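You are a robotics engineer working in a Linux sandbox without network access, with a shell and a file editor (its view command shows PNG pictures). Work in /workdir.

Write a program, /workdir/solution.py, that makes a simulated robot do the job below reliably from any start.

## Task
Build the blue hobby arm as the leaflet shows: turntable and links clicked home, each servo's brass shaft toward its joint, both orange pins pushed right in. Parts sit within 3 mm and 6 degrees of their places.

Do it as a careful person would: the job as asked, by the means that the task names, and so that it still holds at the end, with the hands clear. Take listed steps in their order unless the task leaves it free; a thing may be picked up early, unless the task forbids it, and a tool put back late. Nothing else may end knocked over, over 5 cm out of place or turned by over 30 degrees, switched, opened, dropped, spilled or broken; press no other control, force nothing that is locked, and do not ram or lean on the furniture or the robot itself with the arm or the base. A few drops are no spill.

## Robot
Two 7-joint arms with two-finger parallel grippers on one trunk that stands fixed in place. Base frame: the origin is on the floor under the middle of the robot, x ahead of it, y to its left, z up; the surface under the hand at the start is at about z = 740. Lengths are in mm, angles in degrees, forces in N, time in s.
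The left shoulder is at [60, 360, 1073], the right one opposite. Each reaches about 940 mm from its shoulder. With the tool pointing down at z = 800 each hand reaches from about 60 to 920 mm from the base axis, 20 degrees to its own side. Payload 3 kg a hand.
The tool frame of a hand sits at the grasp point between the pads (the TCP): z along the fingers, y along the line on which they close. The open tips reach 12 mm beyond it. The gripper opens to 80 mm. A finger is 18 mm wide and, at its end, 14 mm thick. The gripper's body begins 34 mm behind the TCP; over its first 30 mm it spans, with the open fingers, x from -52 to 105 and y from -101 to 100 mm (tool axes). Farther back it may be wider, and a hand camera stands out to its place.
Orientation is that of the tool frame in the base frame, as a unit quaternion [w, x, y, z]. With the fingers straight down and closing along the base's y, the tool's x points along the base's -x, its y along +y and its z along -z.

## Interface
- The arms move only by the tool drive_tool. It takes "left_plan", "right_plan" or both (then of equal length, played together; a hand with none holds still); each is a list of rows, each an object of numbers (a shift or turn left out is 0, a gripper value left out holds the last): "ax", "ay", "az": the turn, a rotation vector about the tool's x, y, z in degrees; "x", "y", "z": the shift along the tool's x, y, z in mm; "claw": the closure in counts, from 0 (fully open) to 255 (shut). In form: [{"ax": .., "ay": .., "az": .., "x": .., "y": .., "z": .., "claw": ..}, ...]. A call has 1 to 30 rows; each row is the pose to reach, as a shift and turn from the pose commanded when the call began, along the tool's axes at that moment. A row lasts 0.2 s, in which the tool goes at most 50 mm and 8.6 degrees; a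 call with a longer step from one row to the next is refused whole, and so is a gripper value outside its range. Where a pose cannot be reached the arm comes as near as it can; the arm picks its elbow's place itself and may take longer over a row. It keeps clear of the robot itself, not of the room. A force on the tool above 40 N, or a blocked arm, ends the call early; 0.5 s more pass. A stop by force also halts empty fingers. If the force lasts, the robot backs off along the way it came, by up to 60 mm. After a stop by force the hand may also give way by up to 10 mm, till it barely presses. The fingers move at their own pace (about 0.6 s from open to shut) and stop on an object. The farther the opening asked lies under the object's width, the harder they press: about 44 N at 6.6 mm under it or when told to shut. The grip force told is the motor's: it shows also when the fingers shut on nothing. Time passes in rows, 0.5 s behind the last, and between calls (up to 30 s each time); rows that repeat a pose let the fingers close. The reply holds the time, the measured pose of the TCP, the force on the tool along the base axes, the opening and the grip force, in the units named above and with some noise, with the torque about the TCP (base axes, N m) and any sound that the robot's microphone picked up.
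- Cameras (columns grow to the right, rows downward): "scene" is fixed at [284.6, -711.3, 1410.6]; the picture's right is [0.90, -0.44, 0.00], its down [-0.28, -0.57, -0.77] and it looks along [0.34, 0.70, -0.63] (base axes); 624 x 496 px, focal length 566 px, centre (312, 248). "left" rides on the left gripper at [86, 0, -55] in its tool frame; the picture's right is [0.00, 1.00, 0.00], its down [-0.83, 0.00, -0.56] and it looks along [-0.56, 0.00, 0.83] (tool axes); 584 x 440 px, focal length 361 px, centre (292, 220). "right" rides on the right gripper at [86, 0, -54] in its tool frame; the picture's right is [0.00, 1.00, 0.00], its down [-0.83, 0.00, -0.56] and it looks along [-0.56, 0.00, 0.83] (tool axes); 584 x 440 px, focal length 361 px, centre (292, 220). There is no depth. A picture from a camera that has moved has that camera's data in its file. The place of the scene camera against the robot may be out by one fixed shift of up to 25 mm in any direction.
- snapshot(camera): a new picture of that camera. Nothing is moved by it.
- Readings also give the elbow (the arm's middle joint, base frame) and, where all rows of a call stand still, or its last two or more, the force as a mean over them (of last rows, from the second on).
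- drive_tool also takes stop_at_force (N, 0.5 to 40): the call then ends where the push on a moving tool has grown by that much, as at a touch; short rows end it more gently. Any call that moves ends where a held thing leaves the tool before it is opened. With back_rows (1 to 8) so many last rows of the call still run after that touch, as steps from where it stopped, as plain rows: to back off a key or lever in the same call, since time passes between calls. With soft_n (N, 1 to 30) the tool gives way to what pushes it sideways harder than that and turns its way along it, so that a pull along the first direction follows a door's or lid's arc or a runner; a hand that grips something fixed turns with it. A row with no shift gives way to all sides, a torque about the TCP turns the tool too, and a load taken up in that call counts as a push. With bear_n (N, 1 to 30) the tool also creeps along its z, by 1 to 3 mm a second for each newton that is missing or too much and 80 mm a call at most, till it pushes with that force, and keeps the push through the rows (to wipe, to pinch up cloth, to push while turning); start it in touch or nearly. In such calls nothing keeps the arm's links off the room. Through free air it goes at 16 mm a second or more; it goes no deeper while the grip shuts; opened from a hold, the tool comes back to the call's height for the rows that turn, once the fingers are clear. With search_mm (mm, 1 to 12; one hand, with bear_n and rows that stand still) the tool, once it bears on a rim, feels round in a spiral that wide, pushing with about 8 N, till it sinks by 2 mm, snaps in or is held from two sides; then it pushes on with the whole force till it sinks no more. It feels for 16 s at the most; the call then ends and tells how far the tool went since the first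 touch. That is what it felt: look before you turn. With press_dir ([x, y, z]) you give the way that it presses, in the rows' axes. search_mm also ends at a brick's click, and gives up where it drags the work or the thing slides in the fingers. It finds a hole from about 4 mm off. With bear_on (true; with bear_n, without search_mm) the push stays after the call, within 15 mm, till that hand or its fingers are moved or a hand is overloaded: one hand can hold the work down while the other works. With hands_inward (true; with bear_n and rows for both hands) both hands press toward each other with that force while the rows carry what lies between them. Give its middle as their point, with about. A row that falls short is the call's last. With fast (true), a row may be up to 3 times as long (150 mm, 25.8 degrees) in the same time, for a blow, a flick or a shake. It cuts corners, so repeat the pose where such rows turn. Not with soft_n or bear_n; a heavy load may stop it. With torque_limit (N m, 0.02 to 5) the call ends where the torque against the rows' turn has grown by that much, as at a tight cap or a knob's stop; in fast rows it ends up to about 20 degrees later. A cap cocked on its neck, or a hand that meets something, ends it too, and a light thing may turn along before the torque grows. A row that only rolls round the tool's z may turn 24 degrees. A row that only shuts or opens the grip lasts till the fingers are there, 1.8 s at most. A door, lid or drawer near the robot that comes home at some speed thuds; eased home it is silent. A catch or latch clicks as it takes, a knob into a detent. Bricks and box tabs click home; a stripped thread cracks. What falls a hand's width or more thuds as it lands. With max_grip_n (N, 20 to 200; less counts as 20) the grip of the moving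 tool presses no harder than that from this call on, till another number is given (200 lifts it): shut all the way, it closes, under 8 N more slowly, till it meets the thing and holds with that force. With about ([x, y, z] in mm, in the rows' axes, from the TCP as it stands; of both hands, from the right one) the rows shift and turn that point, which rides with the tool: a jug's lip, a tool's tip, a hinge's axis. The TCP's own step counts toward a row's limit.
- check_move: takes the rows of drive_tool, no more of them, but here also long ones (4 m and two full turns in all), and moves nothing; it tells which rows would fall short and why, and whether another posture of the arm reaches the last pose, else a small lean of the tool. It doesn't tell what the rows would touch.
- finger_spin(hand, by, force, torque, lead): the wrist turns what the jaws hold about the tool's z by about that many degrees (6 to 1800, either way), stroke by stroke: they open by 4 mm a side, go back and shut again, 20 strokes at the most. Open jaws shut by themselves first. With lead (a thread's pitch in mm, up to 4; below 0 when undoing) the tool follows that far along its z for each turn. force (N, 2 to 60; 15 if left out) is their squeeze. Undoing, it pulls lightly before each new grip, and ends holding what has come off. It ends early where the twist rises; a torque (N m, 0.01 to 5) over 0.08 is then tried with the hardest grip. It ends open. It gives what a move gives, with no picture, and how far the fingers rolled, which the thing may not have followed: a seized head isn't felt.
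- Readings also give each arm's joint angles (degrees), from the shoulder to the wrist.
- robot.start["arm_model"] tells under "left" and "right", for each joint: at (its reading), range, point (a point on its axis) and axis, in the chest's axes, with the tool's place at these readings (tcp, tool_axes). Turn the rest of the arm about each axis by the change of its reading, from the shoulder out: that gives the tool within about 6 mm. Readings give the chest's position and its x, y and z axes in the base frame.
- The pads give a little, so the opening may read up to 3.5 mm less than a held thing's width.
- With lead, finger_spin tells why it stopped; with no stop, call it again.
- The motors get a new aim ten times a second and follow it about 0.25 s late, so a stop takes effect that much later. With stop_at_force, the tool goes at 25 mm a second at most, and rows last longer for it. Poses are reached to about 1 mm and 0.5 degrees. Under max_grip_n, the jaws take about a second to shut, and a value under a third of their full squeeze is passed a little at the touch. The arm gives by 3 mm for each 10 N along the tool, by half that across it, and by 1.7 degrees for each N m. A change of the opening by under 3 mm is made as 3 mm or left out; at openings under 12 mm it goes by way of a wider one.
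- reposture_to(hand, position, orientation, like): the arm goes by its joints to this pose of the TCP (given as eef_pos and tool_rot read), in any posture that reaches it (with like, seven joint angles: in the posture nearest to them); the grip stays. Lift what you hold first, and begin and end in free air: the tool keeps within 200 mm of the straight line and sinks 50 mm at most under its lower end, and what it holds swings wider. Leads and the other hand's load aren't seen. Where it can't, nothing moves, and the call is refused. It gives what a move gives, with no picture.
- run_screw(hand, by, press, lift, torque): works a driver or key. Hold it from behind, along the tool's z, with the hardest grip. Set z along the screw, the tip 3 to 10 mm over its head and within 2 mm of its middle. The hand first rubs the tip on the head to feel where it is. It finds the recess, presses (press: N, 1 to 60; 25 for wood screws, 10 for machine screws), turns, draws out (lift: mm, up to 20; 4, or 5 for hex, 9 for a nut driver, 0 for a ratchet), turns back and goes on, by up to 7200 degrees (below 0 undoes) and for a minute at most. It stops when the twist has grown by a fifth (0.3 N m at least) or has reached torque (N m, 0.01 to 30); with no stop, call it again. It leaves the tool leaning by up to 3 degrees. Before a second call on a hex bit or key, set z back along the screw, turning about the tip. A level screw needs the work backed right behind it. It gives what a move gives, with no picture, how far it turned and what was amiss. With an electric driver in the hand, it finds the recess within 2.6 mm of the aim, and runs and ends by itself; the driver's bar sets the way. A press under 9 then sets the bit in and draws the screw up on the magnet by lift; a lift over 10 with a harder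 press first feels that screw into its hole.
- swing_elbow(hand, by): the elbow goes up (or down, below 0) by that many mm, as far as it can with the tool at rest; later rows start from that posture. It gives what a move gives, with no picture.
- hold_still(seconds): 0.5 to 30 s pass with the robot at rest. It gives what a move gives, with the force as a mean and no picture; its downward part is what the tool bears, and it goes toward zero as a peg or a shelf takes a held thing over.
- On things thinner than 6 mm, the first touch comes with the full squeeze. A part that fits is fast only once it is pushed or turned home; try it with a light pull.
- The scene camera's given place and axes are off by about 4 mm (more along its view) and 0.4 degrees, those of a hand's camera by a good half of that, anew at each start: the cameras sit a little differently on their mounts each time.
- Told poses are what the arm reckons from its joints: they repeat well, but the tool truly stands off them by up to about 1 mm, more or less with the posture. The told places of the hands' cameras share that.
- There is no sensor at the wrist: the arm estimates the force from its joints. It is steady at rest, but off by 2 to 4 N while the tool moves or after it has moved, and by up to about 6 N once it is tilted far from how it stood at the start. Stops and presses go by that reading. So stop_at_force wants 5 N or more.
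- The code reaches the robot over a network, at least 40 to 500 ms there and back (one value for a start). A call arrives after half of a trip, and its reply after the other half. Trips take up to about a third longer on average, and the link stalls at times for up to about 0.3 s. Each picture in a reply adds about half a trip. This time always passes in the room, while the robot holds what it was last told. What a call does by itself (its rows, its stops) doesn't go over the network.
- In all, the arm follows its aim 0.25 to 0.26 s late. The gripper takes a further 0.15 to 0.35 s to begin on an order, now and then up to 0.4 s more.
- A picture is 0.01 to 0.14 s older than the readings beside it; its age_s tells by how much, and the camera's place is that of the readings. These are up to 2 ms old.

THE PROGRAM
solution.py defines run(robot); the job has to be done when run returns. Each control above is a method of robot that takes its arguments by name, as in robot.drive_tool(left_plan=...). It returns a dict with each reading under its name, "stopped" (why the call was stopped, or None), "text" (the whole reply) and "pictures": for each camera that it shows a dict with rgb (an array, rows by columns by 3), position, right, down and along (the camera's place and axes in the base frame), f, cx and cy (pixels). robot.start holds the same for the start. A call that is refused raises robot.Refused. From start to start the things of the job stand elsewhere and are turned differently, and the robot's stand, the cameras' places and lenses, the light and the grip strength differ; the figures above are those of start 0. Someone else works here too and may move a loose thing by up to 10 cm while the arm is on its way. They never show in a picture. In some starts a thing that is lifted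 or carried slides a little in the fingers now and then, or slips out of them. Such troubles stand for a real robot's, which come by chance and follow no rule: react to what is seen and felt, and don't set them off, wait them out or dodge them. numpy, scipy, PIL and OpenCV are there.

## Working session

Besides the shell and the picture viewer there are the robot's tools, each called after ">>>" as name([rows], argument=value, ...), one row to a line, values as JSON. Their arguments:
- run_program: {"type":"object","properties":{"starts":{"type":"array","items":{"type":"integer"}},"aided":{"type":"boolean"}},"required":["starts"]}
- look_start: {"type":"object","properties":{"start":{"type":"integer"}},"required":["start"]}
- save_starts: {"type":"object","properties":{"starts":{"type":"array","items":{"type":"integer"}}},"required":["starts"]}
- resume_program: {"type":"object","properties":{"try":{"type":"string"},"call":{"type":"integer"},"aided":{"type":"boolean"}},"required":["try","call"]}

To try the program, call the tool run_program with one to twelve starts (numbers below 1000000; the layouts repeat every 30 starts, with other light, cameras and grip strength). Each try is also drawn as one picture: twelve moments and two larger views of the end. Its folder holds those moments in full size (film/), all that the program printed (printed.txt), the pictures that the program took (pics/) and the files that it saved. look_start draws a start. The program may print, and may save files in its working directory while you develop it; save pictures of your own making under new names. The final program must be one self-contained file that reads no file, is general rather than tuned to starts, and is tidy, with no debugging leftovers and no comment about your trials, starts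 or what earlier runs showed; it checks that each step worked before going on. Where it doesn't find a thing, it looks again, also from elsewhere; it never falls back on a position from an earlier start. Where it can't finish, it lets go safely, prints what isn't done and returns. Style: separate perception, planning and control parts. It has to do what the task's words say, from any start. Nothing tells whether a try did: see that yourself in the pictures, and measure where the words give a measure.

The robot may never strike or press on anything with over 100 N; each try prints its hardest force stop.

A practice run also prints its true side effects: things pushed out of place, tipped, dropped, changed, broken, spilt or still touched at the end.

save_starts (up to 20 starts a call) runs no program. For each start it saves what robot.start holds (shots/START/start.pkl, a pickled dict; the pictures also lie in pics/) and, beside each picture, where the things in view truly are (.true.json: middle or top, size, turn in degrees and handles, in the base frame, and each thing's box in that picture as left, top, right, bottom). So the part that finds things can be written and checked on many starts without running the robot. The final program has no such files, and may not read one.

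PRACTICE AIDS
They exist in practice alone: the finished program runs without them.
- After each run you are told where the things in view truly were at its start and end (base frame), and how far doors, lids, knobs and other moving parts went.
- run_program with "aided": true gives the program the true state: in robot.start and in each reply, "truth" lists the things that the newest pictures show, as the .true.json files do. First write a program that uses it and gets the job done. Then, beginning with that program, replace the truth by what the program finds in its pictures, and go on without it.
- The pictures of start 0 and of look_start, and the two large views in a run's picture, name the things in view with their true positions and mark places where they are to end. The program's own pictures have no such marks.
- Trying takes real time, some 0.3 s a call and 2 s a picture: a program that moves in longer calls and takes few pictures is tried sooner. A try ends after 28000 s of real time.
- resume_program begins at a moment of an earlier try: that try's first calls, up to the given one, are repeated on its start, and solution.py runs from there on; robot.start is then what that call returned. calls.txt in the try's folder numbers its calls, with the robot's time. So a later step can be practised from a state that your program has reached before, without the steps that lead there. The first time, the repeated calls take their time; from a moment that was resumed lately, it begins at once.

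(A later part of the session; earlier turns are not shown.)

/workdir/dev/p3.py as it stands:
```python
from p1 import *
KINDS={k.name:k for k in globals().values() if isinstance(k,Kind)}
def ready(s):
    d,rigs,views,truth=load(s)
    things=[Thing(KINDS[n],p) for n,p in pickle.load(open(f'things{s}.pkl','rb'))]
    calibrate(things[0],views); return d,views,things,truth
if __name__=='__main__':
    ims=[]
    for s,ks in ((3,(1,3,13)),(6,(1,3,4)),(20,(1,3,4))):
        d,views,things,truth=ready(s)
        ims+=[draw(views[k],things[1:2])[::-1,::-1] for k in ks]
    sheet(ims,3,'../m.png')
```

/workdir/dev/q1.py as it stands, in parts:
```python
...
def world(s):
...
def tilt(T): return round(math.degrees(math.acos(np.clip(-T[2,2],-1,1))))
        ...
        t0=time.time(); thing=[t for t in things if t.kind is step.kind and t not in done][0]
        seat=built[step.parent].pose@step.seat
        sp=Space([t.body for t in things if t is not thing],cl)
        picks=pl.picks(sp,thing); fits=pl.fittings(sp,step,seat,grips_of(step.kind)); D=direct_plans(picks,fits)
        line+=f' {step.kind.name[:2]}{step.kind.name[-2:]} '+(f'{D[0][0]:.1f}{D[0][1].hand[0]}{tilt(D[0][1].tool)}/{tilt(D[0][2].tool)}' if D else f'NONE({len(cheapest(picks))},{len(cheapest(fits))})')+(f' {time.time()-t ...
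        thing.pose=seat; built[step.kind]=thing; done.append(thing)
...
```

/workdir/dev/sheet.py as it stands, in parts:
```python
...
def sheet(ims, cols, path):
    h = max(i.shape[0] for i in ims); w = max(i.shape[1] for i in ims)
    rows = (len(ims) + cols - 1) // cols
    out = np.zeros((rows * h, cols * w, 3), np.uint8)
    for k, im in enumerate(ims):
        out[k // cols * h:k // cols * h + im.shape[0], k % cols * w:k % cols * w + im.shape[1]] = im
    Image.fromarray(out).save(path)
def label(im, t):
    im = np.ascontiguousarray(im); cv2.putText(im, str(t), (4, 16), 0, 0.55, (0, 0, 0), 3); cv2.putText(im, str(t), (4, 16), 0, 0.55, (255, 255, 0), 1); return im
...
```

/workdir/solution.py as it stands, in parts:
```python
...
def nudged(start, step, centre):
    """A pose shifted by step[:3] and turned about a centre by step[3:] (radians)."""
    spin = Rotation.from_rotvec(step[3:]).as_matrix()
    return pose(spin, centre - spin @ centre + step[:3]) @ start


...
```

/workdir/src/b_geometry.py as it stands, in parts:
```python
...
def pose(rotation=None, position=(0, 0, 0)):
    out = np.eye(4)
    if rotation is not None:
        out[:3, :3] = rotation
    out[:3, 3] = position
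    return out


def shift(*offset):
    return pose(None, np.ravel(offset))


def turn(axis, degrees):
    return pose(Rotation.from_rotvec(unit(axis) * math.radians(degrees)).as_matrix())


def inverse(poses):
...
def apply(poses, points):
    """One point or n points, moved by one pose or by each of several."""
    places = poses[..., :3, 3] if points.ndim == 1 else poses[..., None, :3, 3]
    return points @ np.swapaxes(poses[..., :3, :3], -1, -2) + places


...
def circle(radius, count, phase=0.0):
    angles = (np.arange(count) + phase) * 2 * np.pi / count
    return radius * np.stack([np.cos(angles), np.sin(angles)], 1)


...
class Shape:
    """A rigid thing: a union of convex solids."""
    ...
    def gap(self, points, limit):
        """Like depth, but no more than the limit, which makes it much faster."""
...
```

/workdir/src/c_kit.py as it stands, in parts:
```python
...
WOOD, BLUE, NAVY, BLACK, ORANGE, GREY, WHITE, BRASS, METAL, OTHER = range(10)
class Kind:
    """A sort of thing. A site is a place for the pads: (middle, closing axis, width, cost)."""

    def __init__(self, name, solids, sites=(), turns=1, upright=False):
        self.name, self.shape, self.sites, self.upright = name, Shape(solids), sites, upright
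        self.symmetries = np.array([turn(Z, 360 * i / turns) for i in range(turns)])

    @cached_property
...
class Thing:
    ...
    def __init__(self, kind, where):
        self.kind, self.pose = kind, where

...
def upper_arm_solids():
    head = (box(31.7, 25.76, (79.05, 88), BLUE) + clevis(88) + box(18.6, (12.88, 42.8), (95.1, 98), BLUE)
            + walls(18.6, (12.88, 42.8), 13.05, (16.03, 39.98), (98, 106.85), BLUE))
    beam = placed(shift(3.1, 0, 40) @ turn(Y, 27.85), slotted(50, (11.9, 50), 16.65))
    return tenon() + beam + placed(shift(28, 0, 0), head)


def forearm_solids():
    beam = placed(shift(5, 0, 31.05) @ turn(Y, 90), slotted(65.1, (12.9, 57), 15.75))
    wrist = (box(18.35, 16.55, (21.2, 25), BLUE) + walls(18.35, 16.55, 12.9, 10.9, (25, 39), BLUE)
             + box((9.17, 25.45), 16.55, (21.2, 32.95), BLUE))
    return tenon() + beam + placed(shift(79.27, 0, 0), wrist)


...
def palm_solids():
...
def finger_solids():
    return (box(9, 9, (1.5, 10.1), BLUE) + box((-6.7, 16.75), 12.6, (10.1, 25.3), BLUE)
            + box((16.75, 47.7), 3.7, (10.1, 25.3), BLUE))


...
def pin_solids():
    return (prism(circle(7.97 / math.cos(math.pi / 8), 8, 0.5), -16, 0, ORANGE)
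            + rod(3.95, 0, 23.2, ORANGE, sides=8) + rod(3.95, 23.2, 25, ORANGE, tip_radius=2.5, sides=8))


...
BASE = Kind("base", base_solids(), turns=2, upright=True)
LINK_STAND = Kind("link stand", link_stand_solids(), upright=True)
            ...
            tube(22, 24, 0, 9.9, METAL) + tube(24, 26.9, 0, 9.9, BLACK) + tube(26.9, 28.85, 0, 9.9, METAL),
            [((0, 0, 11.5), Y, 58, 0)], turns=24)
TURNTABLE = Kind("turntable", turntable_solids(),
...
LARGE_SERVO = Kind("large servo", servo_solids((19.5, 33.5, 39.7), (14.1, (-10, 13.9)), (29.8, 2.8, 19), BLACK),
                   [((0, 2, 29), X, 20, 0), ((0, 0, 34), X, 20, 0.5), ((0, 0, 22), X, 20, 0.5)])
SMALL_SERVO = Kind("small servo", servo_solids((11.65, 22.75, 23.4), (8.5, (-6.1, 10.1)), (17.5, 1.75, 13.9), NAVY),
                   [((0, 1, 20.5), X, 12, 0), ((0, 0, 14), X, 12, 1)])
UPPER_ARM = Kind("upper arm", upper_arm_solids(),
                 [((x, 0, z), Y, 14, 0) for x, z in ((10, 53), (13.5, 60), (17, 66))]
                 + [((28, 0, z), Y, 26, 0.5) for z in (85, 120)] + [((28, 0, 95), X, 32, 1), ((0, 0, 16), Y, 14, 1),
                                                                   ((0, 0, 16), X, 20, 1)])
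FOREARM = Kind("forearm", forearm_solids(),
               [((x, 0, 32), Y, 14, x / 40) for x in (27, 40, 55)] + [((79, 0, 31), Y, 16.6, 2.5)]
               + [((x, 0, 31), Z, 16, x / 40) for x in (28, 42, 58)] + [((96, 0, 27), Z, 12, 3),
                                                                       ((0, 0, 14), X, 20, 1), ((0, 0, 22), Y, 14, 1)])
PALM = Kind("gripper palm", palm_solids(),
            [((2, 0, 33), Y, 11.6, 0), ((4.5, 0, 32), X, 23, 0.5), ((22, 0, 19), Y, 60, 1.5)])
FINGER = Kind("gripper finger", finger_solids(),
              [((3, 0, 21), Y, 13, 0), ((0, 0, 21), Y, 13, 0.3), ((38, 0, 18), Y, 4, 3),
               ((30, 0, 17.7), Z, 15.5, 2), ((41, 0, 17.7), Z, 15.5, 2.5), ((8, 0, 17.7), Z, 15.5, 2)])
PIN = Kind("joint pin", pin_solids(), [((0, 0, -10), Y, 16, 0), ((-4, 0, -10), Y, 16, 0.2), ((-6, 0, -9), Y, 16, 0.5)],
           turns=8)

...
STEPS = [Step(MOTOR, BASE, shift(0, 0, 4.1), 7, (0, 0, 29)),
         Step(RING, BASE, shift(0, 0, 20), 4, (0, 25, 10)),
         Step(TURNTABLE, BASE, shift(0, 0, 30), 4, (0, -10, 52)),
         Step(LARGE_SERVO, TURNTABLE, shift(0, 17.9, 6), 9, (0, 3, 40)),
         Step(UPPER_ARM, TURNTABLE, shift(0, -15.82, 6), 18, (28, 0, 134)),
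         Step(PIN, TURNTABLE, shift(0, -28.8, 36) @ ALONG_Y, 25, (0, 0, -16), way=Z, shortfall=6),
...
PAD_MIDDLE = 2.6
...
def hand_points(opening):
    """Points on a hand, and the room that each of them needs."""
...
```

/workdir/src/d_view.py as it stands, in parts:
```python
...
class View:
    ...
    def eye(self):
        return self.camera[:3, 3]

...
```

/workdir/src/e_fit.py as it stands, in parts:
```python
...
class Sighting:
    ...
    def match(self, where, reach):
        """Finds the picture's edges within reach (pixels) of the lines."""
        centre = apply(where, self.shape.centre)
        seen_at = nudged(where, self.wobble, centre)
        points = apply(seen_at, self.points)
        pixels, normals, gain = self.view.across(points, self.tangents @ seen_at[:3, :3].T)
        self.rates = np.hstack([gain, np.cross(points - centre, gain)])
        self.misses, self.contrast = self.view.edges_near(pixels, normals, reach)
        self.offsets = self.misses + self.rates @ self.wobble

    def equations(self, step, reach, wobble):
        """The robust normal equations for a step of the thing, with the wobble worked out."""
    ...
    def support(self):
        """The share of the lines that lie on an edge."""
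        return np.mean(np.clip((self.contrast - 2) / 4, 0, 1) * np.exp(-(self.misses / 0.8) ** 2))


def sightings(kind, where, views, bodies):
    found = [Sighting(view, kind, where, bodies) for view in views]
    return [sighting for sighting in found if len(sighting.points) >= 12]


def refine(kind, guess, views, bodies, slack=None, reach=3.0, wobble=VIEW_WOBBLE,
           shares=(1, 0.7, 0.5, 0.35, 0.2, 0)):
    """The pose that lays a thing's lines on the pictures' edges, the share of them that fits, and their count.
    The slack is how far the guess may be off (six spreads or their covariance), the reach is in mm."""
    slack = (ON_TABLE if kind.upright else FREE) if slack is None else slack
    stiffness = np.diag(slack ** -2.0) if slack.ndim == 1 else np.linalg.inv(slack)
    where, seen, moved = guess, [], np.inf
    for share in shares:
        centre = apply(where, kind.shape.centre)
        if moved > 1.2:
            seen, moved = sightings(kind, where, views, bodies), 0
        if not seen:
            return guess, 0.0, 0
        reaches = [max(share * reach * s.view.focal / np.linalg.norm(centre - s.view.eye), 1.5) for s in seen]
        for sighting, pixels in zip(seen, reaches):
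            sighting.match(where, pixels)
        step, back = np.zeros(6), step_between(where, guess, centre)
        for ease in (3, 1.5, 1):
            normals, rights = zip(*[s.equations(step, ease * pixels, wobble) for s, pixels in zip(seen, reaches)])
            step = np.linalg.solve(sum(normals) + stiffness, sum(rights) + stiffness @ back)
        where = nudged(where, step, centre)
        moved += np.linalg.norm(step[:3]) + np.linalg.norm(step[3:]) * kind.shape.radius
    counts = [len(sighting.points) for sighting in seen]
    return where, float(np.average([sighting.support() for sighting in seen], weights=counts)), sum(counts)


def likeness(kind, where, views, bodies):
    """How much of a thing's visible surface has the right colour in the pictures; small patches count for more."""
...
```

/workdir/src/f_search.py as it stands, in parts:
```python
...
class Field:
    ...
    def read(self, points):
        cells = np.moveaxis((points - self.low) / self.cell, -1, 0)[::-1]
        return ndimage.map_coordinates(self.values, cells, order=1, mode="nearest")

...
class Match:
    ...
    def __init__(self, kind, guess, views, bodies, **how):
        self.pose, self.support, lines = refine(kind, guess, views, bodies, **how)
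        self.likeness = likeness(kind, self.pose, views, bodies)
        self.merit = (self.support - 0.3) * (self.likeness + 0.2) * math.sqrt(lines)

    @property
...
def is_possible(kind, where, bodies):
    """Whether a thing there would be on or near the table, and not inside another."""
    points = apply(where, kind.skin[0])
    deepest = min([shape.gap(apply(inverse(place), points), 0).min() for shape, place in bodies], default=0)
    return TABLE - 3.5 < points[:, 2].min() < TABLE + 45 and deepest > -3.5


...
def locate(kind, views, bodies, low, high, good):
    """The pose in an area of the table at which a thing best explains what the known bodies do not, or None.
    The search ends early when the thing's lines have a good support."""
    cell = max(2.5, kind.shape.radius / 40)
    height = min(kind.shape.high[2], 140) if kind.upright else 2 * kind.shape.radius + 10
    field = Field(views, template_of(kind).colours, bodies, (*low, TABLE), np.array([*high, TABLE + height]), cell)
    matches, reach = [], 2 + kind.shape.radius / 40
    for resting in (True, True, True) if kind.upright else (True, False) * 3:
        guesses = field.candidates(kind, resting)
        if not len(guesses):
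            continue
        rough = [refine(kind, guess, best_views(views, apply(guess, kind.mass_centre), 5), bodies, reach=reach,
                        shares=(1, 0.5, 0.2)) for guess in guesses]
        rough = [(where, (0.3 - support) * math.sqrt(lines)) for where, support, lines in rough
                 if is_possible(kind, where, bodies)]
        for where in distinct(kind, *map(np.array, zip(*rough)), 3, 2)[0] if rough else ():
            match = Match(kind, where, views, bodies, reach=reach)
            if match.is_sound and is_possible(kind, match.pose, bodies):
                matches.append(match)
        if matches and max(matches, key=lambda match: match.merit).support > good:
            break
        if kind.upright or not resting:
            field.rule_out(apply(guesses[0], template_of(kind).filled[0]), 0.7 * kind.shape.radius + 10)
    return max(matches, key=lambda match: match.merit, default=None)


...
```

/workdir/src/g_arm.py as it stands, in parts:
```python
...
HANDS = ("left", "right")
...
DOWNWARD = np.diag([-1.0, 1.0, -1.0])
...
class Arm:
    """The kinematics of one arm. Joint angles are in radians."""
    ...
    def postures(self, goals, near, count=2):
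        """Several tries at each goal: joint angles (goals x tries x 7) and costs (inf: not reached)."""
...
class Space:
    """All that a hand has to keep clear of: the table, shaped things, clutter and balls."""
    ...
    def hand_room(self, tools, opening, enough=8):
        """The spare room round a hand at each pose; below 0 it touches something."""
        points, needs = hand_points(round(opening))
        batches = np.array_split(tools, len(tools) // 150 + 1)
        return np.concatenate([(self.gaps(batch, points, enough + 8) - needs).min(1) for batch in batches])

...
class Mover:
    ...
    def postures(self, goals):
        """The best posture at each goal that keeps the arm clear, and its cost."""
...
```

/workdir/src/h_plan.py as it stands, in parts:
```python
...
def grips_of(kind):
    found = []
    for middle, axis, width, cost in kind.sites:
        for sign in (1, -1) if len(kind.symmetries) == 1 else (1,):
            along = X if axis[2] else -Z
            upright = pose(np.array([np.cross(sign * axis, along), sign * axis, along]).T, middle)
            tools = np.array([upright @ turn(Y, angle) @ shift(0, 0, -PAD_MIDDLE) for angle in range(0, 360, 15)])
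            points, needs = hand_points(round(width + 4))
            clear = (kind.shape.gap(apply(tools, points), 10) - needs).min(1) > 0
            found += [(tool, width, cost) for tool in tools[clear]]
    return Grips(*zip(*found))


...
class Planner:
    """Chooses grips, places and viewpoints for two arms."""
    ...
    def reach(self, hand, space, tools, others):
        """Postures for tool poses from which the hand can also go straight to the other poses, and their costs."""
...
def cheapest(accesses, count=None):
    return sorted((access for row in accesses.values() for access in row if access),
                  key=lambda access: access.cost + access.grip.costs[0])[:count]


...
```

```bash
cd /workdir; python3 - <<'E'
import re
p='src/c_kit.py'; s=open(p).read()
s=s.replace('''    def __init__(self, name, solids, sites=(), turns=1, upright=False):
        self.name, self.shape, self.sites, self.upright = name, Shape(solids), sites, upright
        self.symmetries = np.array([turn(Z, 360 * i / turns) for i in range(turns)])
''','''    def __init__(self, name, solids, sites=(), turns=1, reversible=False, upright=False):
        self.name, self.shape, self.sites, self.upright = name, Shape(solids), sites, upright
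        self.half_turns = [shift(self.shape.centre) @ turn(axis, 180) @ shift(-self.shape.centre) for axis in (X, Y, Z)]
        self.symmetries = np.array([side @ turn(Z, 360 * i / turns) for i in range(turns)
                                    for side in [np.eye(4)] + self.half_turns[:reversible]])
''')
s=s.replace("[((0, 0, 11.5), Y, 58, 0)], turns=24)","[((0, 0, 11), Y, 58, 0)], turns=24, reversible=True)")
open(p,'w').write(s)
p='src/h_plan.py'; s=open(p).read()
s=s.replace('''            tools = np.array([upright @ turn(Y, angle) @ shift(0, 0, -PAD_MIDDLE) for angle in range(0, 360, 15)])
            points, needs = hand_points(round(width + 4))
            clear = (kind.shape.gap(apply(tools, points), 10) - needs).min(1) > 0
            found += [(tool, width, cost) for tool in tools[clear]]
''','''            for short, extra in ((0, 0), (4, 0.6)) if width < 30 else ((0, 0),):
                tools = np.array([upright @ turn(Y, angle) @ shift(0, 0, -PAD_MIDDLE - short) for angle in range(0, 360, 15)])
                points, needs = hand_points(round(width + 4))
                clear = (kind.shape.gap(apply(tools, points), 10) - needs).min(1) > 0
                found += [(tool, width, cost + extra) for tool in tools[clear]]
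''')
open(p,'w').write(s)
p='dev/q1.py'; s=open(p).read()
s=s.replace("        seat=built","        if thing.kind is SMALL_SERVO and thing.pose[2,2]<0: thing.pose=thing.pose@thing.kind.half_turns[1]\n        seat=built")
s=s.replace("f'NONE({len(cheapest(picks))},{len(cheapest(fits))})')","f'NONE({len(cheapest(picks))},{len(cheapest(fits))},{thing.pose[2,:3].round(1)})')")
open(p,'w').write(s)
E
cd dev; export OMP_NUM_THREADS=1 OPENBLAS_NUM_THREADS=1; (python3 q1.py 0 3 6 9 12 2 > o1.txt 2>&1 & python3 q1.py 15 19 20 25 29 > o2.txt 2>&1; wait); cat o1.txt o2.txt
```

```text
0: baor 1.3l1/0 8s ring 1.7l0/0 tule 0.6l0/0 lavo 0.6l0/0 uprm NONE(21,89,[ 1.   0.  -0.2]) join NONE(0,82,[-0. -1. -0.]) form NONE(0,232,[0. 1. 0.]) join 2.7r15/15 6s smvo NONE(4,20,[-0.  0.  1.]) grlm 2.1r30/45 grer 4.7r3/15 grer 4.6r3/15
3: baor 1.3l0/0 9s ring 1.6l0/0 tule 0.6l15/15 lavo 0.7l15/15 uprm NONE(4,92,[ 1.  -0.  -0.2]) join NONE(0,80,[ 0. -1. -0.]) form NONE(6,242,[0. 1. 0.]) join 1.9l0/0 6s smvo 1.0l1/0 grlm 1.8r0/15 grer 4.5r3/15 grer 4.9r3/15
6: baor 1.4r1/0 8s ring 1.6l0/0 tule 0.7l0/0 lavo 0.5l0/0 uprm NONE(0,90,[ 1.  -0.  -0.2]) join 2.9r30/52 form 1.6r1/0 join 1.9l0/0 7s smvo 3.0l31/30 grlm 1.7l15/0 grer NONE(0,104,[-0.2  0.   1. ]) grer NONE(25,147,[-0.3  0.   0.9])
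9: baor 1.4r0/0 9s ring 1.7l0/0 tule 0.5l0/0 lavo 0.6l1/0 uprm 3.1r14/90 join 3.1r15/47 form NONE(0,229,[ 0.1  1.  -0. ]) join 2.0l0/0 6s smvo 1.1l0/0 grlm 1.1r0/15 grer NONE(7,103,[-0.2  0.   1. ]) grer 5.9r27/15
12: baor 1.3l1/0 7s ring 1.8l0/0 tule 0.6l0/0 lavo 0.6l0/0 uprm NONE(0,94,[0.  1.  0.1]) join 2.8r15/47 form NONE(1,217,[0. 1. 0.]) join 1.9r0/0 6s smvo 1.1l1/0 grlm NONE(1,113,[-0.3  0.   1. ]) grer 4.5r3/15 grer NONE(0,132,[-0.2  0.   1. ])
2: baor 1.4l0/0 7s ring 1.8l0/0 tule NONE(3,114,[-0.  0.  1.]) lavo 0.7l0/0 uprm NONE(6,87,[ 1.   0.  -0.2]) join 2.8r30/52 form NONE(0,224,[-0.   1.   0.1]) join 1.9r0/0 7s smvo 1.1r1/0 grlm 1.4r0/15 grer 4.6r3/15 grer 4.4r3/15
15: baor 1.3l1/0 8s ring 1.5l0/0 tule 0.6l15/15 lavo 0.5l0/0 uprm NONE(0,95,[-0.   1.   0.1]) join 3.0r15/47 form NONE(0,229,[-0.   1.  -0.1]) join 2.2l15/15 7s smvo NONE(0,22,[0. 0. 1.]) grlm 1.1l0/15 grer NONE(0,101,[ 0. -1. -0.]) grer 5.0r12/0
19: baor 1.3r1/0 9s ring 2.0r0/0 tule 0.6l15/15 lavo 0.5l1/0 uprm NONE(21,96,[ 1.   0.  -0.2]) join 2.9r15/47 form NONE(1,257,[ 0.  1. -0.]) join 3.6r30/30 6s smvo NONE(0,22,[0. 0. 1.]) grlm 1.1r1/15 grer NONE(0,117,[-0.   1.  -0.3]) grer 4.4l4/15
20: baor 1.4r0/0 9s ring 1.7l0/0 tule 0.5l0/0 lavo 0.6l0/0 uprm NONE(0,87,[ 0.8 -0.6 -0.1]) join 2.9l15/47 form NONE(0,214,[ 0.  1. -0.]) join 1.9r0/0 7s smvo NONE(0,16,[0. 0. 1.]) grlm 1.8r23/15 grer 5.1r3/15 grer NONE(0,131,[-0.2  0.   1. ])
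25: baor 1.4l1/0 8s ring 1.7l0/0 tule 0.5l0/0 lavo 1.7l15/15 uprm 1.6r1/0 join 2.9r15/47 form 1.6r1/0 join 2.1r0/0 7s smvo 1.6r15/15 grlm NONE(2,125,[-0.3  0.   1. ]) grer 5.7r18/30 grer 4.5r3/15
29: baor 1.4l1/0 8s ring 1.9l0/0 tule 0.9l30/30 lavo 0.7r15/15 uprm 3.2r44/60 join 3.0r15/47 form NONE(0,215,[ 0.  1. -0.]) join 2.2r0/0 6s smvo 1.7r15/15 grlm 1.4r15/0 grer 5.5r27/15 grer 4.6l3/15
```

```bash
cd /workdir/dev; export OMP_NUM_THREADS=1 OPENBLAS_NUM_THREADS=1; cat > q2.py <<'E'
from q1 import *
from collections import Counter
class NoC:
    def gap(self,p): return np.full(p.shape[:-1],999,np.float32)
def diag(s,kind,nth=0):
    things,cl,st,_=world(s); pl=Planner({h:Arm(st,h) for h in HANDS}); built={BASE:things[0]}; done=[]
    for step in STEPS:
        thing=[t for t in things if t.kind is step.kind and t not in done][0]
        if thing.kind is SMALL_SERVO and thing.pose[2,2]<0: thing.pose=thing.pose@thing.kind.half_turns[1]
        if step.kind is kind:
            if nth==0: break
            nth-=1
        thing.pose=built[step.parent].pose@step.seat; built[step.kind]=thing; done.append(thing)
    g=grips_of(kind); tools=thing.pose@g.tools; ok=np.flatnonzero(tools[:,2,2]<-0.6)
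    print(s,kind.name,(thing.centre-things[0].centre).round(),len(ok))
    rows=[]
    for i in ok:
        T=tools[i:i+1]; w=min(max(g.widths[i]+7,13),80)
        r={'table':Space([],NoC()).hand_room(T,w)[0]}
        if r['table']<0: continue
        r['clutter']=Space([],cl).hand_room(T,w)[0]
        for t in things: r[t.kind.name+('*' if t in done else '')]=min(r.get(t.kind.name,99),Space([t.body],NoC()).hand_room(T,w)[0])
        k=min(r,key=r.get); ik=[np.isfinite(pl.reach(h,Space([t.body for t in things if t is not thing],cl),T,[])[1][0]) for h in HANDS]
        rows.append((round(float(r[k]),1),k,tilt(T[0]),g.tools[i][:3,3].round().tolist(),int(sum(ik))))
    rows.sort(reverse=True); print('   ',rows[:5]); print('   ',Counter(r[1] for r in rows))
for a in ((0,FOREARM),(9,FOREARM),(15,FOREARM),(29,FOREARM),(15,SMALL_SERVO),(19,SMALL_SERVO),(0,SMALL_SERVO),(6,UPPER_ARM),(12,UPPER_ARM),(20,UPPER_ARM),(6,FINGER),(12,FINGER,1),(0,PIN),(12,PALM)): diag(*a)
E
python3 q2.py
```

```text
0 forearm [ 128. -158.    0.] 60
    [(-2.2, 'link stand', 17, [40.0, 6.0, 31.0], 0), (-2.3, 'link stand', 2, [58.0, 7.0, 31.0], 1), (-2.3, 'link stand', 2, [58.0, 7.0, 31.0], 1), (-2.4, 'link stand', 13, [60.0, 6.0, 31.0], 1), (-2.4, 'link stand', 13, [60.0, 6.0, 31.0], 1)]
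    Counter({'link stand': 26, 'leaflet': 9, 'joint pin': 1})
9 forearm [ 139. -111.    1.] 60
    [(-2.5, 'link stand', 26, [45.0, 6.0, 31.0], 0), (-2.5, 'link stand', 26, [45.0, 6.0, 31.0], 0), (-2.5, 'link stand', 11, [60.0, 6.0, 31.0], 0), (-2.5, 'link stand', 11, [60.0, 6.0, 31.0], 0), (-3.5, 'link stand', 11, [59.0, 3.0, 31.0], 0)]
    Counter({'leaflet': 20, 'link stand': 6})
15 forearm [ 159. -232.   -1.] 60
    [(-45.0, 'leaflet', 7, [28.0, 7.0, 31.0], 1), (-45.0, 'leaflet', 7, [28.0, 7.0, 31.0], 1), (-45.8, 'leaflet', 7, [42.0, 7.0, 31.0], 1), (-45.8, 'leaflet', 7, [42.0, 7.0, 31.0], 1)]
    Counter({'leaflet': 4})
29 forearm [114. -63.   1.] 60
    [(0.9, 'link stand', 2, [28.0, 7.0, 31.0], 0), (-0.7, 'link stand', 2, [42.0, 7.0, 31.0], 0), (-0.9, 'link stand', 17, [26.0, 6.0, 31.0], 1), (-1.1, 'link stand', 17, [40.0, 6.0, 31.0], 1), (-1.1, 'link stand', 13, [30.0, 6.0, 31.0], 0)]
    Counter({'link stand': 18, 'leaflet': 13, 'large servo*': 12, 'upper arm*': 2})
15 small servo [-20. -97.   0.] 56
    [(-5.0, 'forearm*', 30, [0.0, -0.0, 23.0], 1), (-5.6, 'forearm*', 15, [0.0, 0.0, 23.0], 1), (-5.7, 'forearm*', 30, [0.0, -3.0, 20.0], 1), (-6.8, 'forearm*', 45, [0.0, -2.0, 16.0], 1), (-6.8, 'forearm*', 0, [0.0, 0.0, 21.0], 0)]
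    Counter({'forearm*': 24, 'large servo*': 14, 'upper arm*': 9, 'turntable*': 1})
19 small servo [-102.    3.    0.] 56
    [(2.3, 'forearm*', 45, [0.0, -5.0, 19.0], 2), (2.0, 'forearm*', 45, [0.0, -4.0, 25.0], 2), (0.9, 'forearm*', 45, [0.0, -1.0, 22.0], 2), (0.6, 'table', 45, [0.0, -2.0, 16.0], 2), (-6.0, 'forearm*', 30, [0.0, -0.0, 23.0], 2)]
    Counter({'forearm*': 29, 'large servo*': 12, 'upper arm*': 6, 'table': 1})
0 small servo [-91. -28.   0.] 56
    [(1.7, 'turntable*', 45, [0.0, 6.0, 25.0], 2), (1.3, 'turntable*', 45, [0.0, 5.0, 19.0], 2), (0.4, 'turntable*', 45, [0.0, 3.0, 22.0], 2), (-0.1, 'turntable*', 45, [0.0, 2.0, 16.0], 2), (-3.8, 'turntable*', 30, [0.0, 4.0, 26.0], 2)]
    Counter({'forearm*': 16, 'turntable*': 12, 'large servo*': 12, 'upper arm*': 8})
6 upper arm [175.  -0.   7.] 79
    [(-39.2, 'leaflet', 14, [35.0, 0.0, 120.0], 0), (-39.2, 'leaflet', 14, [35.0, 0.0, 120.0], 0), (-40.3, 'leaflet', 29, [34.0, 0.0, 122.0], 0), (-40.3, 'leaflet', 29, [34.0, 0.0, 122.0], 0), (-40.6, 'leaflet', 14, [35.0, 0.0, 85.0], 0)]
    Counter({'leaflet': 73})
12 upper arm [180. -72.  15.] 18
    [(-51.9, 'leaflet', 5, [0.0, 7.0, 16.0], 0), (-51.9, 'leaflet', 5, [0.0, 7.0, 16.0], 0)]
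    Counter({'leaflet': 2})
20 upper arm [150. -33.   7.] 70
    []
    Counter()
6 gripper finger [  12. -119.   -3.] 78
    [(-6.3, 'gripper palm*', 42, [6.0, 0.0, 27.0], 1), (-6.6, 'gripper palm*', 42, [3.0, 0.0, 27.0], 1), (-7.1, 'gripper palm*', 27, [40.0, 0.0, 24.0], 1), (-7.1, 'gripper palm*', 27, [40.0, 0.0, 24.0], 1), (-7.8, 'gripper palm*', 42, [4.0, 0.0, 23.0], 1)]
    Counter({'gripper palm*': 16, 'forearm*': 12, 'large servo*': 12, 'upper arm*': 10, 'small servo*': 4, 'joint pin*': 2})
12 gripper finger [ 203. -334.   -2.] 78
    [(3.5, 'gripper finger', 3, [36.0, 0.0, 24.0], 0), (3.0, 'table', 12, [38.0, 0.0, 25.0], 0), (2.5, 'gripper finger', 27, [5.0, 0.0, 27.0], 0), (2.5, 'gripper finger', 27, [5.0, 0.0, 27.0], 0), (2.5, 'gripper finger', 27, [4.0, 0.0, 24.0], 0)]
    Counter({'leaflet': 40, 'gripper finger': 17, 'table': 3})
0 joint pin [ 12. -84.  -4.] 0
    []
    Counter()
12 gripper palm [-44. -61.   4.] 58
    [(0.6, 'table', 30, [23.0, 0.0, 22.0], 2), (-2.2, 'upper arm*', 15, [22.0, 0.0, 22.0], 2), (-4.7, 'upper arm*', 30, [4.0, 0.0, 39.0], 2), (-6.7, 'upper arm*', 30, [3.0, 0.0, 36.0], 2), (-7.5, 'forearm*', 33, [4.0, 3.0, 38.0], 2)]
    Counter({'upper arm*': 23, 'forearm*': 20, 'small servo*': 3, 'large servo*': 3, 'table': 1, 'joint pin*': 1})
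```

```bash
cd /workdir/dev; export OMP_NUM_THREADS=1 OPENBLAS_NUM_THREADS=1; cat > top.py <<'E'
from q1 import *
COL={BLUE:(60,140,220),NAVY:(30,30,140),BLACK:(20,20,20),ORANGE:(250,130,0),GREY:(140,140,140),WHITE:(245,245,245),BRASS:(200,170,50),METAL:(190,190,200),OTHER:(120,0,120)}
def top(things,cl=None,extra=(),sc=0.9,name=''):
    c=things[0].centre; W,H=int(800*sc),int(600*sc); im=np.full((H,W,3),(205,175,135),np.uint8)
    px=lambda P:np.rint(np.stack([(290-(P[...,1]-c[1])),(310-(P[...,0]-c[0]))],-1)*sc).astype(np.int32)
    if cl is not None:
        r,k=np.nonzero(cl.heights); P=np.column_stack([cl.low[0]+k*3,cl.low[1]+r*3])
        for u,v in px(P): cv2.circle(im,(int(u),int(v)),1,(160,60,60),-1)
    sol=[(apply(w,s.corners),s.colour) for sh,w in [t.body for t in things]+list(extra) for s in sh.solids]
    for P,col in sorted(sol,key=lambda a:a[0][:,2].max() if a[0][:,2].max()<1000 or a[1]==OTHER else 0):
        h=cv2.convexHull(px(P))
        if col!=OTHER: cv2.fillConvexPoly(im,h,COL[col])
        cv2.polylines(im,[h],True,tuple(int(x*.7) for x in COL[col]),1)
    return label(im,f'{name} {c[:2].round()}')
if __name__=='__main__':
    sheet([top(*world(s)[:2],name=s) for s in map(int,sys.argv[1:])],3,'../m.png')
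E
python3 top.py 0 6 9 12 15 20
```

```text
(no output)
```

View /workdir/m.png

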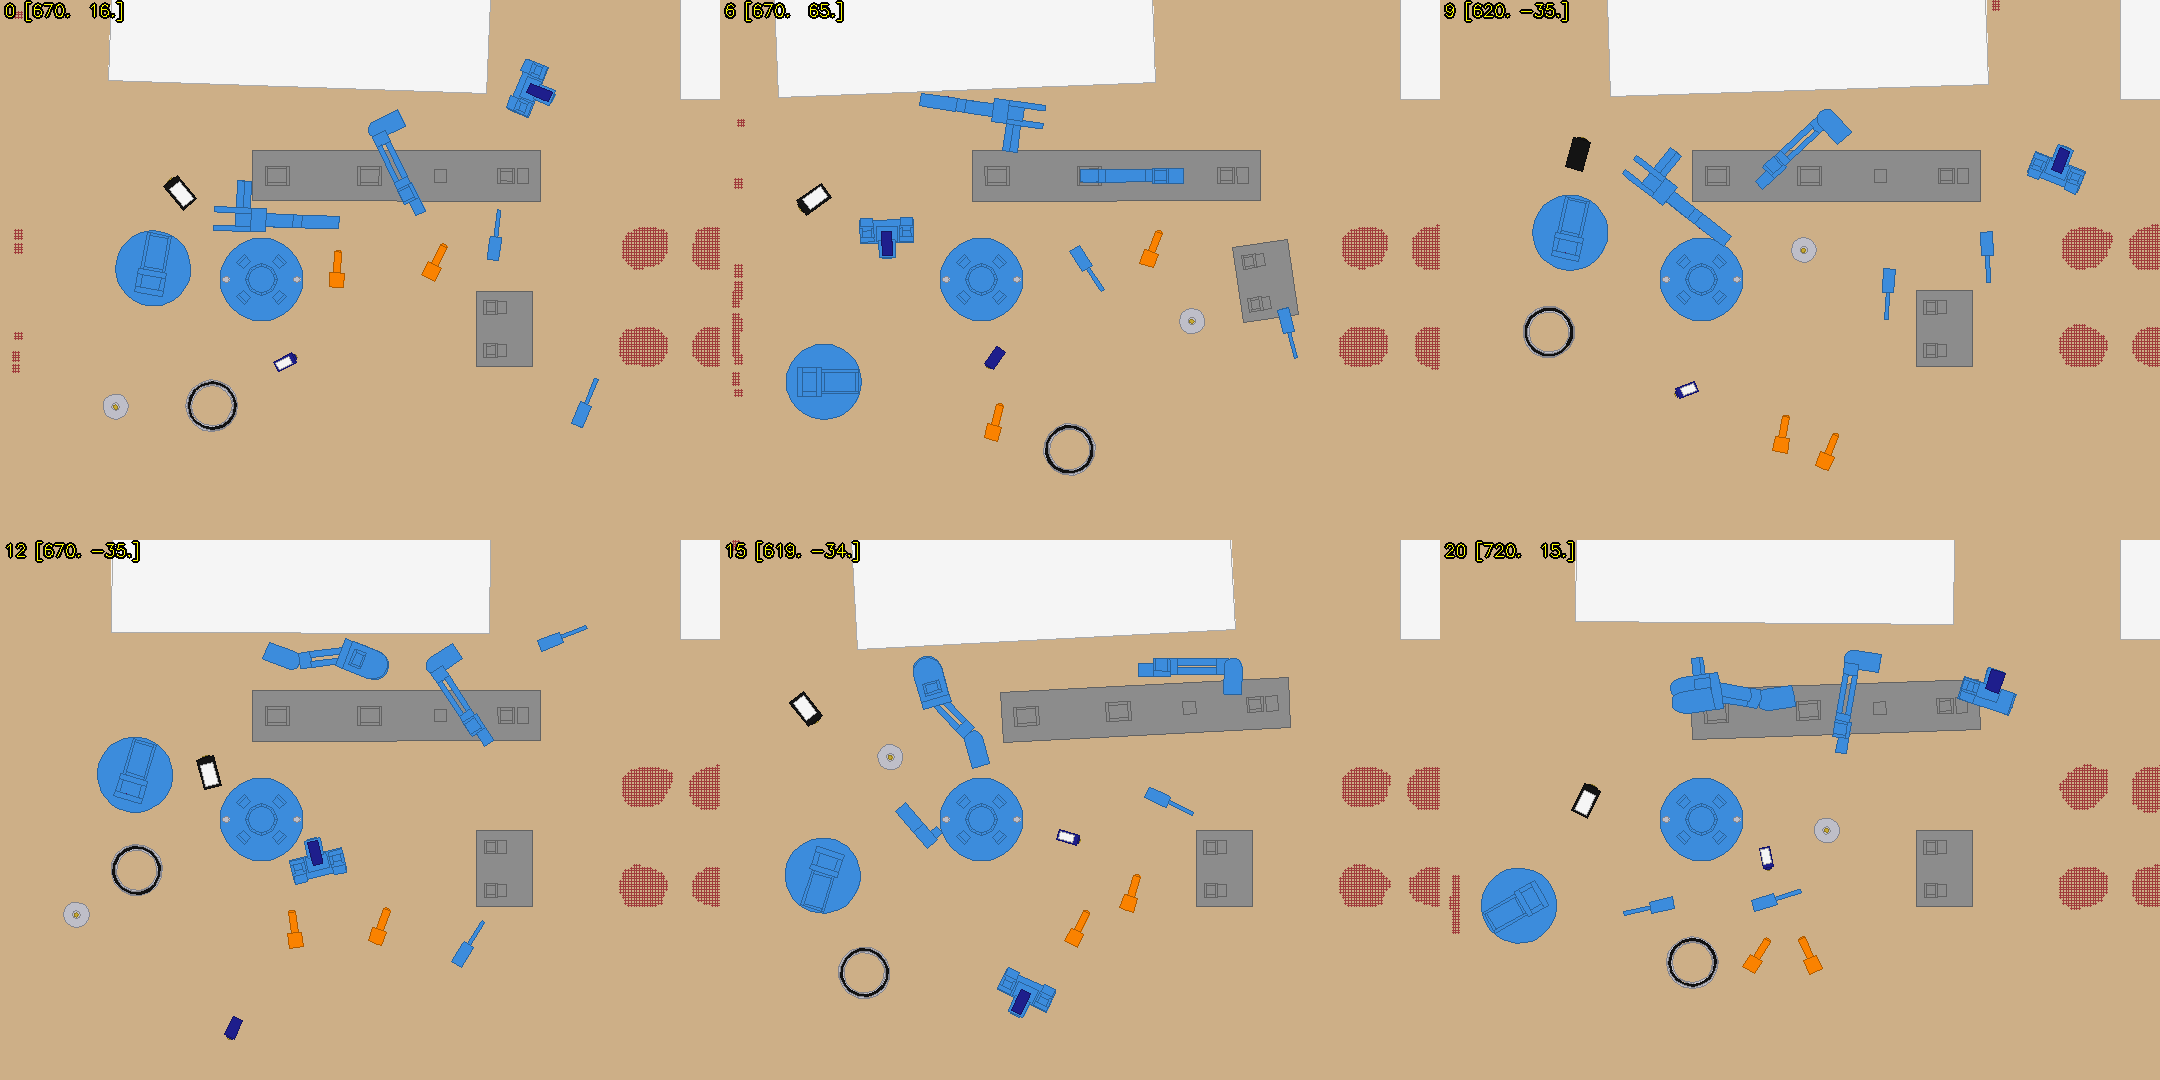

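```bash
cd /workdir/dev; export OMP_NUM_THREADS=1 OPENBLAS_NUM_THREADS=1; cat > q3.py <<'E'
from q1 import *
things,cl,st,_=world(0)
f=[t for t in things if t.kind is FOREARM][0]; ls=[t for t in things if t.kind is LINK_STAND][0]
print(f.pose,ls.pose,sep='\n')
g=grips_of(FOREARM); tools=f.pose@g.tools
for i in np.flatnonzero((tools[:,2,2]<-0.98)&(g.tools[:,1,3]>6)):
    P,n=hand_points(23); W=apply(tools[i],P); r=ls.kind.shape.gap(apply(inverse(ls.pose),W),16)-n; k=r.argmin()
    print(g.tools[i][:3,3].round(),r[k],P[k],apply(inverse(ls.pose),W[k]),W[:,2].min())
a=Arm(st,'right'); print(np.degrees([a.low,a.high]))
for x in (800,840,880,920):
  for y in (0,-150,-300):
    G=np.array([pose(None,(x,y,755))@turn(Z,math.degrees(math.atan2(y+360,x-60)))@turn(Y,-t)@pose(DOWNWARD)@turn(Z,r) for t in (0,15,30,45) for r in (0,90,180)])
    j,c=a.postures(G,a.home); print(x,y,c.min(1).round(1))
E
python3 q3.py
```

```text
[[  -0.9     0.03   -0.43  849.7 ]
 [  -0.43    0.01    0.9  -140.22]
 [   0.03    1.      0.01  750.54]
 [   0.      0.      0.      1.  ]]
[[  -0.      1.      0.    785.09]
 [  -1.     -0.      0.   -134.23]
 [   0.     -0.      1.    739.99]
 [   0.      0.      0.      1.  ]]
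[28.  7. 31.] -2.656789016723633 [ 6.6  25.5   9.43] [-30.11   8.96   9.32] 746.1419149086829
[28.  7. 31.] -2.656789016723633 [ -6.6  -25.5    9.43] [-30.11   8.96   9.32] 746.1419149086829
[42.  7. 31.] -2.535056304931641 [-6.6  23.17 11.7 ] [-27.64   9.16   7.06] 746.6216462215692
[42.  7. 31.] -2.535056304931641 [  6.6  -23.17  11.7 ] [-27.64   9.16   7.06] 746.6216462215692
[58.  7. 31.] -2.2735721588134767 [-8.8  18.5   0.32] [-17.57  -0.88  18.87] 747.1699105791536
[58.  7. 31.] -2.2735721588134767 [  8.8  -18.5    0.32] [-17.57  -0.88  18.87] 747.1699105791536
[[-164.  -99. -164.    6. -164.  -33. -209.]
 [ 164.   99.  164.  174.  164.  140.  119.]]
800 0 [inf inf inf 0.3 0.6 0.7 0.2 0.4 0.5 0.4 0.5 0.6]
800 -150 [0.2 0.5 0.6 0.2 0.4 0.5 0.2 0.3 0.4 0.6 0.7 1. ]
800 -300 [0.1 0.4 0.5 0.1 0.4 0.5 0.2 0.3 0.6 0.7 0.9 1. ]
840 0 [inf inf inf inf inf inf 0.5 0.7 0.8 0.4 0.6 0.7]
840 -150 [inf inf inf 0.2 0.5 0.6 0.2 0.4 inf 0.4 0.5 1.3]
840 -300 [0.3 0.6 0.7 0.2 0.4 0.5 0.2 0.3 0.5 0.5 0.6 0.7]
880 0 [inf inf inf inf inf inf inf inf inf inf inf inf]
880 -150 [inf inf inf inf inf inf 0.3 0.5 0.6 0.4 0.5 0.6]
880 -300 [inf inf inf 0.3 0.6 0.7 0.2 0.4 0.5 0.4 0.5 0.6]
920 0 [inf inf inf inf inf inf inf inf inf inf inf inf]
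920 -150 [inf inf inf inf inf inf inf inf inf 1.3 1.6 1.7]
920 -300 [inf inf inf inf inf inf 0.5 0.8 0.9 0.5 0.6 0.7]
```

```bash
cd /workdir; python3 - <<'E'
p='src/c_kit.py'; s=open(p).read()
old=s[s.index('UPPER_ARM = Kind('):s.index('PIN = Kind(')]
new='''ACROSS_BEAM = turn(Y, 27.85)[:3, 0]
UPPER_ARM = Kind("upper arm", upper_arm_solids(),
                 [((x, 0, z), Y, 14, 0) for x, z in ((10, 53), (13.5, 60), (17, 66))]
                 + [((x, 0, z), ACROSS_BEAM, 17, 0.5) for x, z in ((10, 53), (15, 62))]
                 + [((28, 0, z), Y, 26, 0.5) for z in (85, 120)] + [((28, 0, z), X, 32, 1) for z in (90, 112)]
                 + [((0, 0, z), axis, width, 1) for z in (10, 24) for axis, width in ((Y, 14), (X, 20))]
                 + [((28, 34, 101), X, 19, 2), ((28, 34, 101), Z, 12, 2), ((28, 15, 101), Y, 56, 2)])
FOREARM = Kind("forearm", forearm_solids(),
               [((x, 0, 32), Y, 14, x / 40) for x in (16, 27, 40, 55)] + [((x, 0, 29), Y, 17, 2.5) for x in (79, 96)]
               + [((x, 0, 31), Z, 16, x / 40) for x in (23, 35, 47, 58)]
               + [((79, 0, 30.1), Z, 18, 2.5), ((99, 0, 27), Z, 12, 3), ((0, 0, 10), X, 20, 1), ((0, 0, 14), Y, 14, 1)])
PALM = Kind("gripper palm", palm_solids(),
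            [((2, 0, 33), Y, 11.6, 0), ((4.5, 0, 32), X, 23, 0.5), ((22, 0, 17), Y, 60, 1.5)]
            + [((23, y, 17), X, 25, 2.5) for y in (-24, 24)] + [((22, y, 15), Z, 14, 2.5) for y in (-24, 24)])
FINGER = Kind("gripper finger", finger_solids(),
              [((3, 0, 21), Y, 13, 0), ((0, 0, 21), Y, 13, 0.3), ((38, 0, 18), Y, 4, 3), ((20.5, 0, 19), X, 55, 3),
               ((30, 0, 17.7), Z, 15.5, 2), ((41, 0, 17.7), Z, 15.5, 2.5), ((15, 0, 17.7), Z, 15.5, 2)])
'''
s=s.replace(old,new)
s=s.replace('''PIN = Kind("joint pin", pin_solids(), [((0, 0, -10), Y, 16, 0), ((-4, 0, -10), Y, 16, 0.2), ((-6, 0, -9), Y, 16, 0.5)],
           turns=8)''','''PIN = Kind("joint pin", pin_solids(), [((0, 0, -10), Y, 16, 0), ((-4, 0, -10), Y, 16, 0.2)], turns=8)''')
s=s.replace("[((0, 2, 29), X, 20, 0), ((0, 0, 34), X, 20, 0.5), ((0, 0, 22), X, 20, 0.5)])",
 "[((0, 2, 29), X, 20, 0), ((0, 0, 20), X, 20, 0.5), ((0, 0, 14), Y, 34, 2), ((0, 0, 20), Z, 40, 2)])")
s=s.replace("[((0, 1, 20.5), X, 12, 0), ((0, 0, 14), X, 12, 1)])","[((0, 1, 20.5), X, 12, 0), ((0, 0, 12), X, 12, 1), ((0, 0, 11.7), Z, 24, 2), ((0, -1, 14), Y, 26, 3)])")
open(p,'w').write(s)

p='src/e_fit.py'; s=open(p).read()
s=s.replace('''        self.offsets = self.misses + self.rates @ self.wobble
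''','''        self.offsets = self.misses + self.rates @ self.wobble
        self.tolerance = np.maximum(0.35 * np.linalg.norm(gain, axis=1), 0.8)
''')
s=s.replace("np.exp(-(self.misses / 0.8) ** 2))","np.exp(-(self.misses / self.tolerance) ** 2))")
s=s.replace('''    """The pose that lays a thing's lines on the pictures' edges, the share of them that fits, and their count.''','''    """The pose that lays a thing's lines on the pictures' edges, and its sightings.''')
s=s.replace("            return guess, 0.0, 0\n","            return guess, []\n")
s=s.replace('''    counts = [len(sighting.points) for sighting in seen]
    return where, float(np.average([sighting.support() for sighting in seen], weights=counts)), sum(counts)
''','''    return where, seen


def evidence(seen):
    """The share of the lines in some sightings that fits, and their count."""
    counts = [len(sighting.points) for sighting in seen]
    return sum(sighting.support() * count for sighting, count in zip(seen, counts)) / max(sum(counts), 1), sum(counts)
''')
open(p,'w').write(s)

p='src/f_search.py'; s=open(p).read()
s=s.replace('''        self.pose, self.support, lines = refine(kind, guess, views, bodies, **how)
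        self.likeness = likeness(kind, self.pose, views, bodies)
        self.merit = (self.support - 0.3) * (self.likeness + 0.2) * math.sqrt(lines)
''','''        self.kind = kind
        self.pose, self.sightings = refine(kind, guess, views, bodies, **how)
        self.support, self.lines = evidence(self.sightings)
        self.likeness = likeness(kind, self.pose, views, bodies)
        self.merit = (self.support - 0.3) * (self.likeness + 0.2) * math.sqrt(self.lines)

    def as_seen(self, view):
        """The pose at which one of the views, with its own small error, shows the thing."""
        wobble = next((sighting.wobble for sighting in self.sightings if sighting.view is view), np.zeros(6))
        return nudged(self.pose, wobble, apply(self.pose, self.kind.shape.centre))
''')
s=s.replace('''        rough = [(where, (0.3 - support) * math.sqrt(lines)) for where, support, lines in rough
                 if is_possible(kind, where, bodies)]''','''        rough = [(where, (0.3 - support) * math.sqrt(lines)) for where, seen in rough
                 for support, lines in [evidence(seen)] if is_possible(kind, where, bodies)]''')
open(p,'w').write(s)
E
grep -n "Refused" -r runs/00*/solution.py | head -3; sed -n 1,12p runs/011_start0/calls.txt; head -c 1500 runs/009_start25/printed.txt; grep -n "drive_tool" runs/00[5-9]*/calls.txt | head -8 | cut -c1-250
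```

```text
runs/009_start25/solution.py:172:        except robot.Refused as e:
1 2.6 s reposture_to
2 4.3 s reposture_to
3 4.7 s snapshot
4 7.1 s reposture_to
5 7.3 s snapshot
6 11.1 s reposture_to
7 11.4 s snapshot
8 14.2 s reposture_to
9 14.5 s snapshot
10 16.2 s reposture_to
11 16.5 s snapshot
12 19.1 s reposture_to
dev 14 sink 0 dq 75.0 len 189.0 t 2.6 real 0.5 qerr [ 0. -0. -0.  0. -0. -0.  0.] perr [ 0.1  0.5 -0.1]
time_s: 6.2
left_eef_pos: [400.0, 550.0, 1149.9]
left_tool_rot: [0.001, 0.002, 1.0, -0.002]
left_ft_force: [0.5, 0.9, 1.4]
left_ft_torque: [-0.28, 0.07, -0.13]
left_grip_width: 80.2
left_grasp_force: 0.1
left_joint angles: [-6.8, -32.6, -18.6, 137.0, -10.0, 74.4, -20.1]
left_elbow: [-46.9, 374.0, 1381.0]
right_eef_pos: [410.3, -344.5, 1131.2]
right_tool_rot: [0.261, -0.336, 0.9, 0.098]
right_ft_force: [-0.4, 2.3, -0.7]
right_ft_torque: [-0.28, 0.1, -0.1]
right_grip_width: 80.2
right_grasp_force: 0.0
right_joint angles: [-6.4, -52.2, 0.0, 161.3, 30.2, 51.7, -62.3]
right_elbow: [-138.1, -337.9, 1332.0]
chest position: [-0.1, -0.2, 1073.1]
chest axes: [[1.0, -0.0001, 0.0], [0.0001, 1.0, 0.0], [0.0, 0.0, 1.0]]
   drift [ 0.  0. -0.  0. -0.  0.  0.] [-0.1  0.1 -0.2] [-0.4  1.9 -0.3]
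dev 19 sink 0 dq 65.0 len 184.0 t 2.6 real 0.5 qerr [ 0. -0. -0. -0.  0.  0. -0.] perr [-0.2 -0.2 -0.1]
   drift [-0.  0.  0. -0.  0.  0.  0.] [ 0.5  0.2 -0. ] [-1.6  0.9 -0.7]
dev 51 sink 39 dq 121.0 len 278.0 t 3.7 real 0.7 qerr [ 0. -0. -0. -0. -0.  0.  0.] perr [ 0.1 -0.1 -0.1]
   drift [ 0.  0. -0.  0.  0.  0. -0.] [ 0.1  0.1 -0.1] [-0.1  1.8  1. ]
dev 242 sink 0 dq 186.0 len 663.0 t 5.2 real 0.9 qerr [-0.  1. -0.  0.  1. -1. -1.] perr [-0.2  0.1 -0.2]
   drift [ 0.  0.  0.  0.  0. -0. -0.] [ 0.2 -0.   0.3] [-0.4  2.   1.1]
dev 2 sink 0 dq 12.0 len 78.0 t 2.0 real 0.3 qerr [-1.  2. -0.  0.  2. -runs/005_start26/calls.txt:1:1 2.4 s drive_tool
runs/005_start26/calls.txt:2:2 3.7 s drive_tool
runs/005_start26/calls.txt:4:4 5.0 s drive_tool
runs/005_start26/calls.txt:6:6 6.6 s drive_tool
runs/005_start26/calls.txt:8:8 8.1 s drive_tool
runs/005_start26/calls.txt:10:10 9.3 s drive_tool
runs/005_start26/calls.txt:12:12 10.6 s drive_tool
runs/005_start26/calls.txt:14:14 13.3 s drive_tool
```

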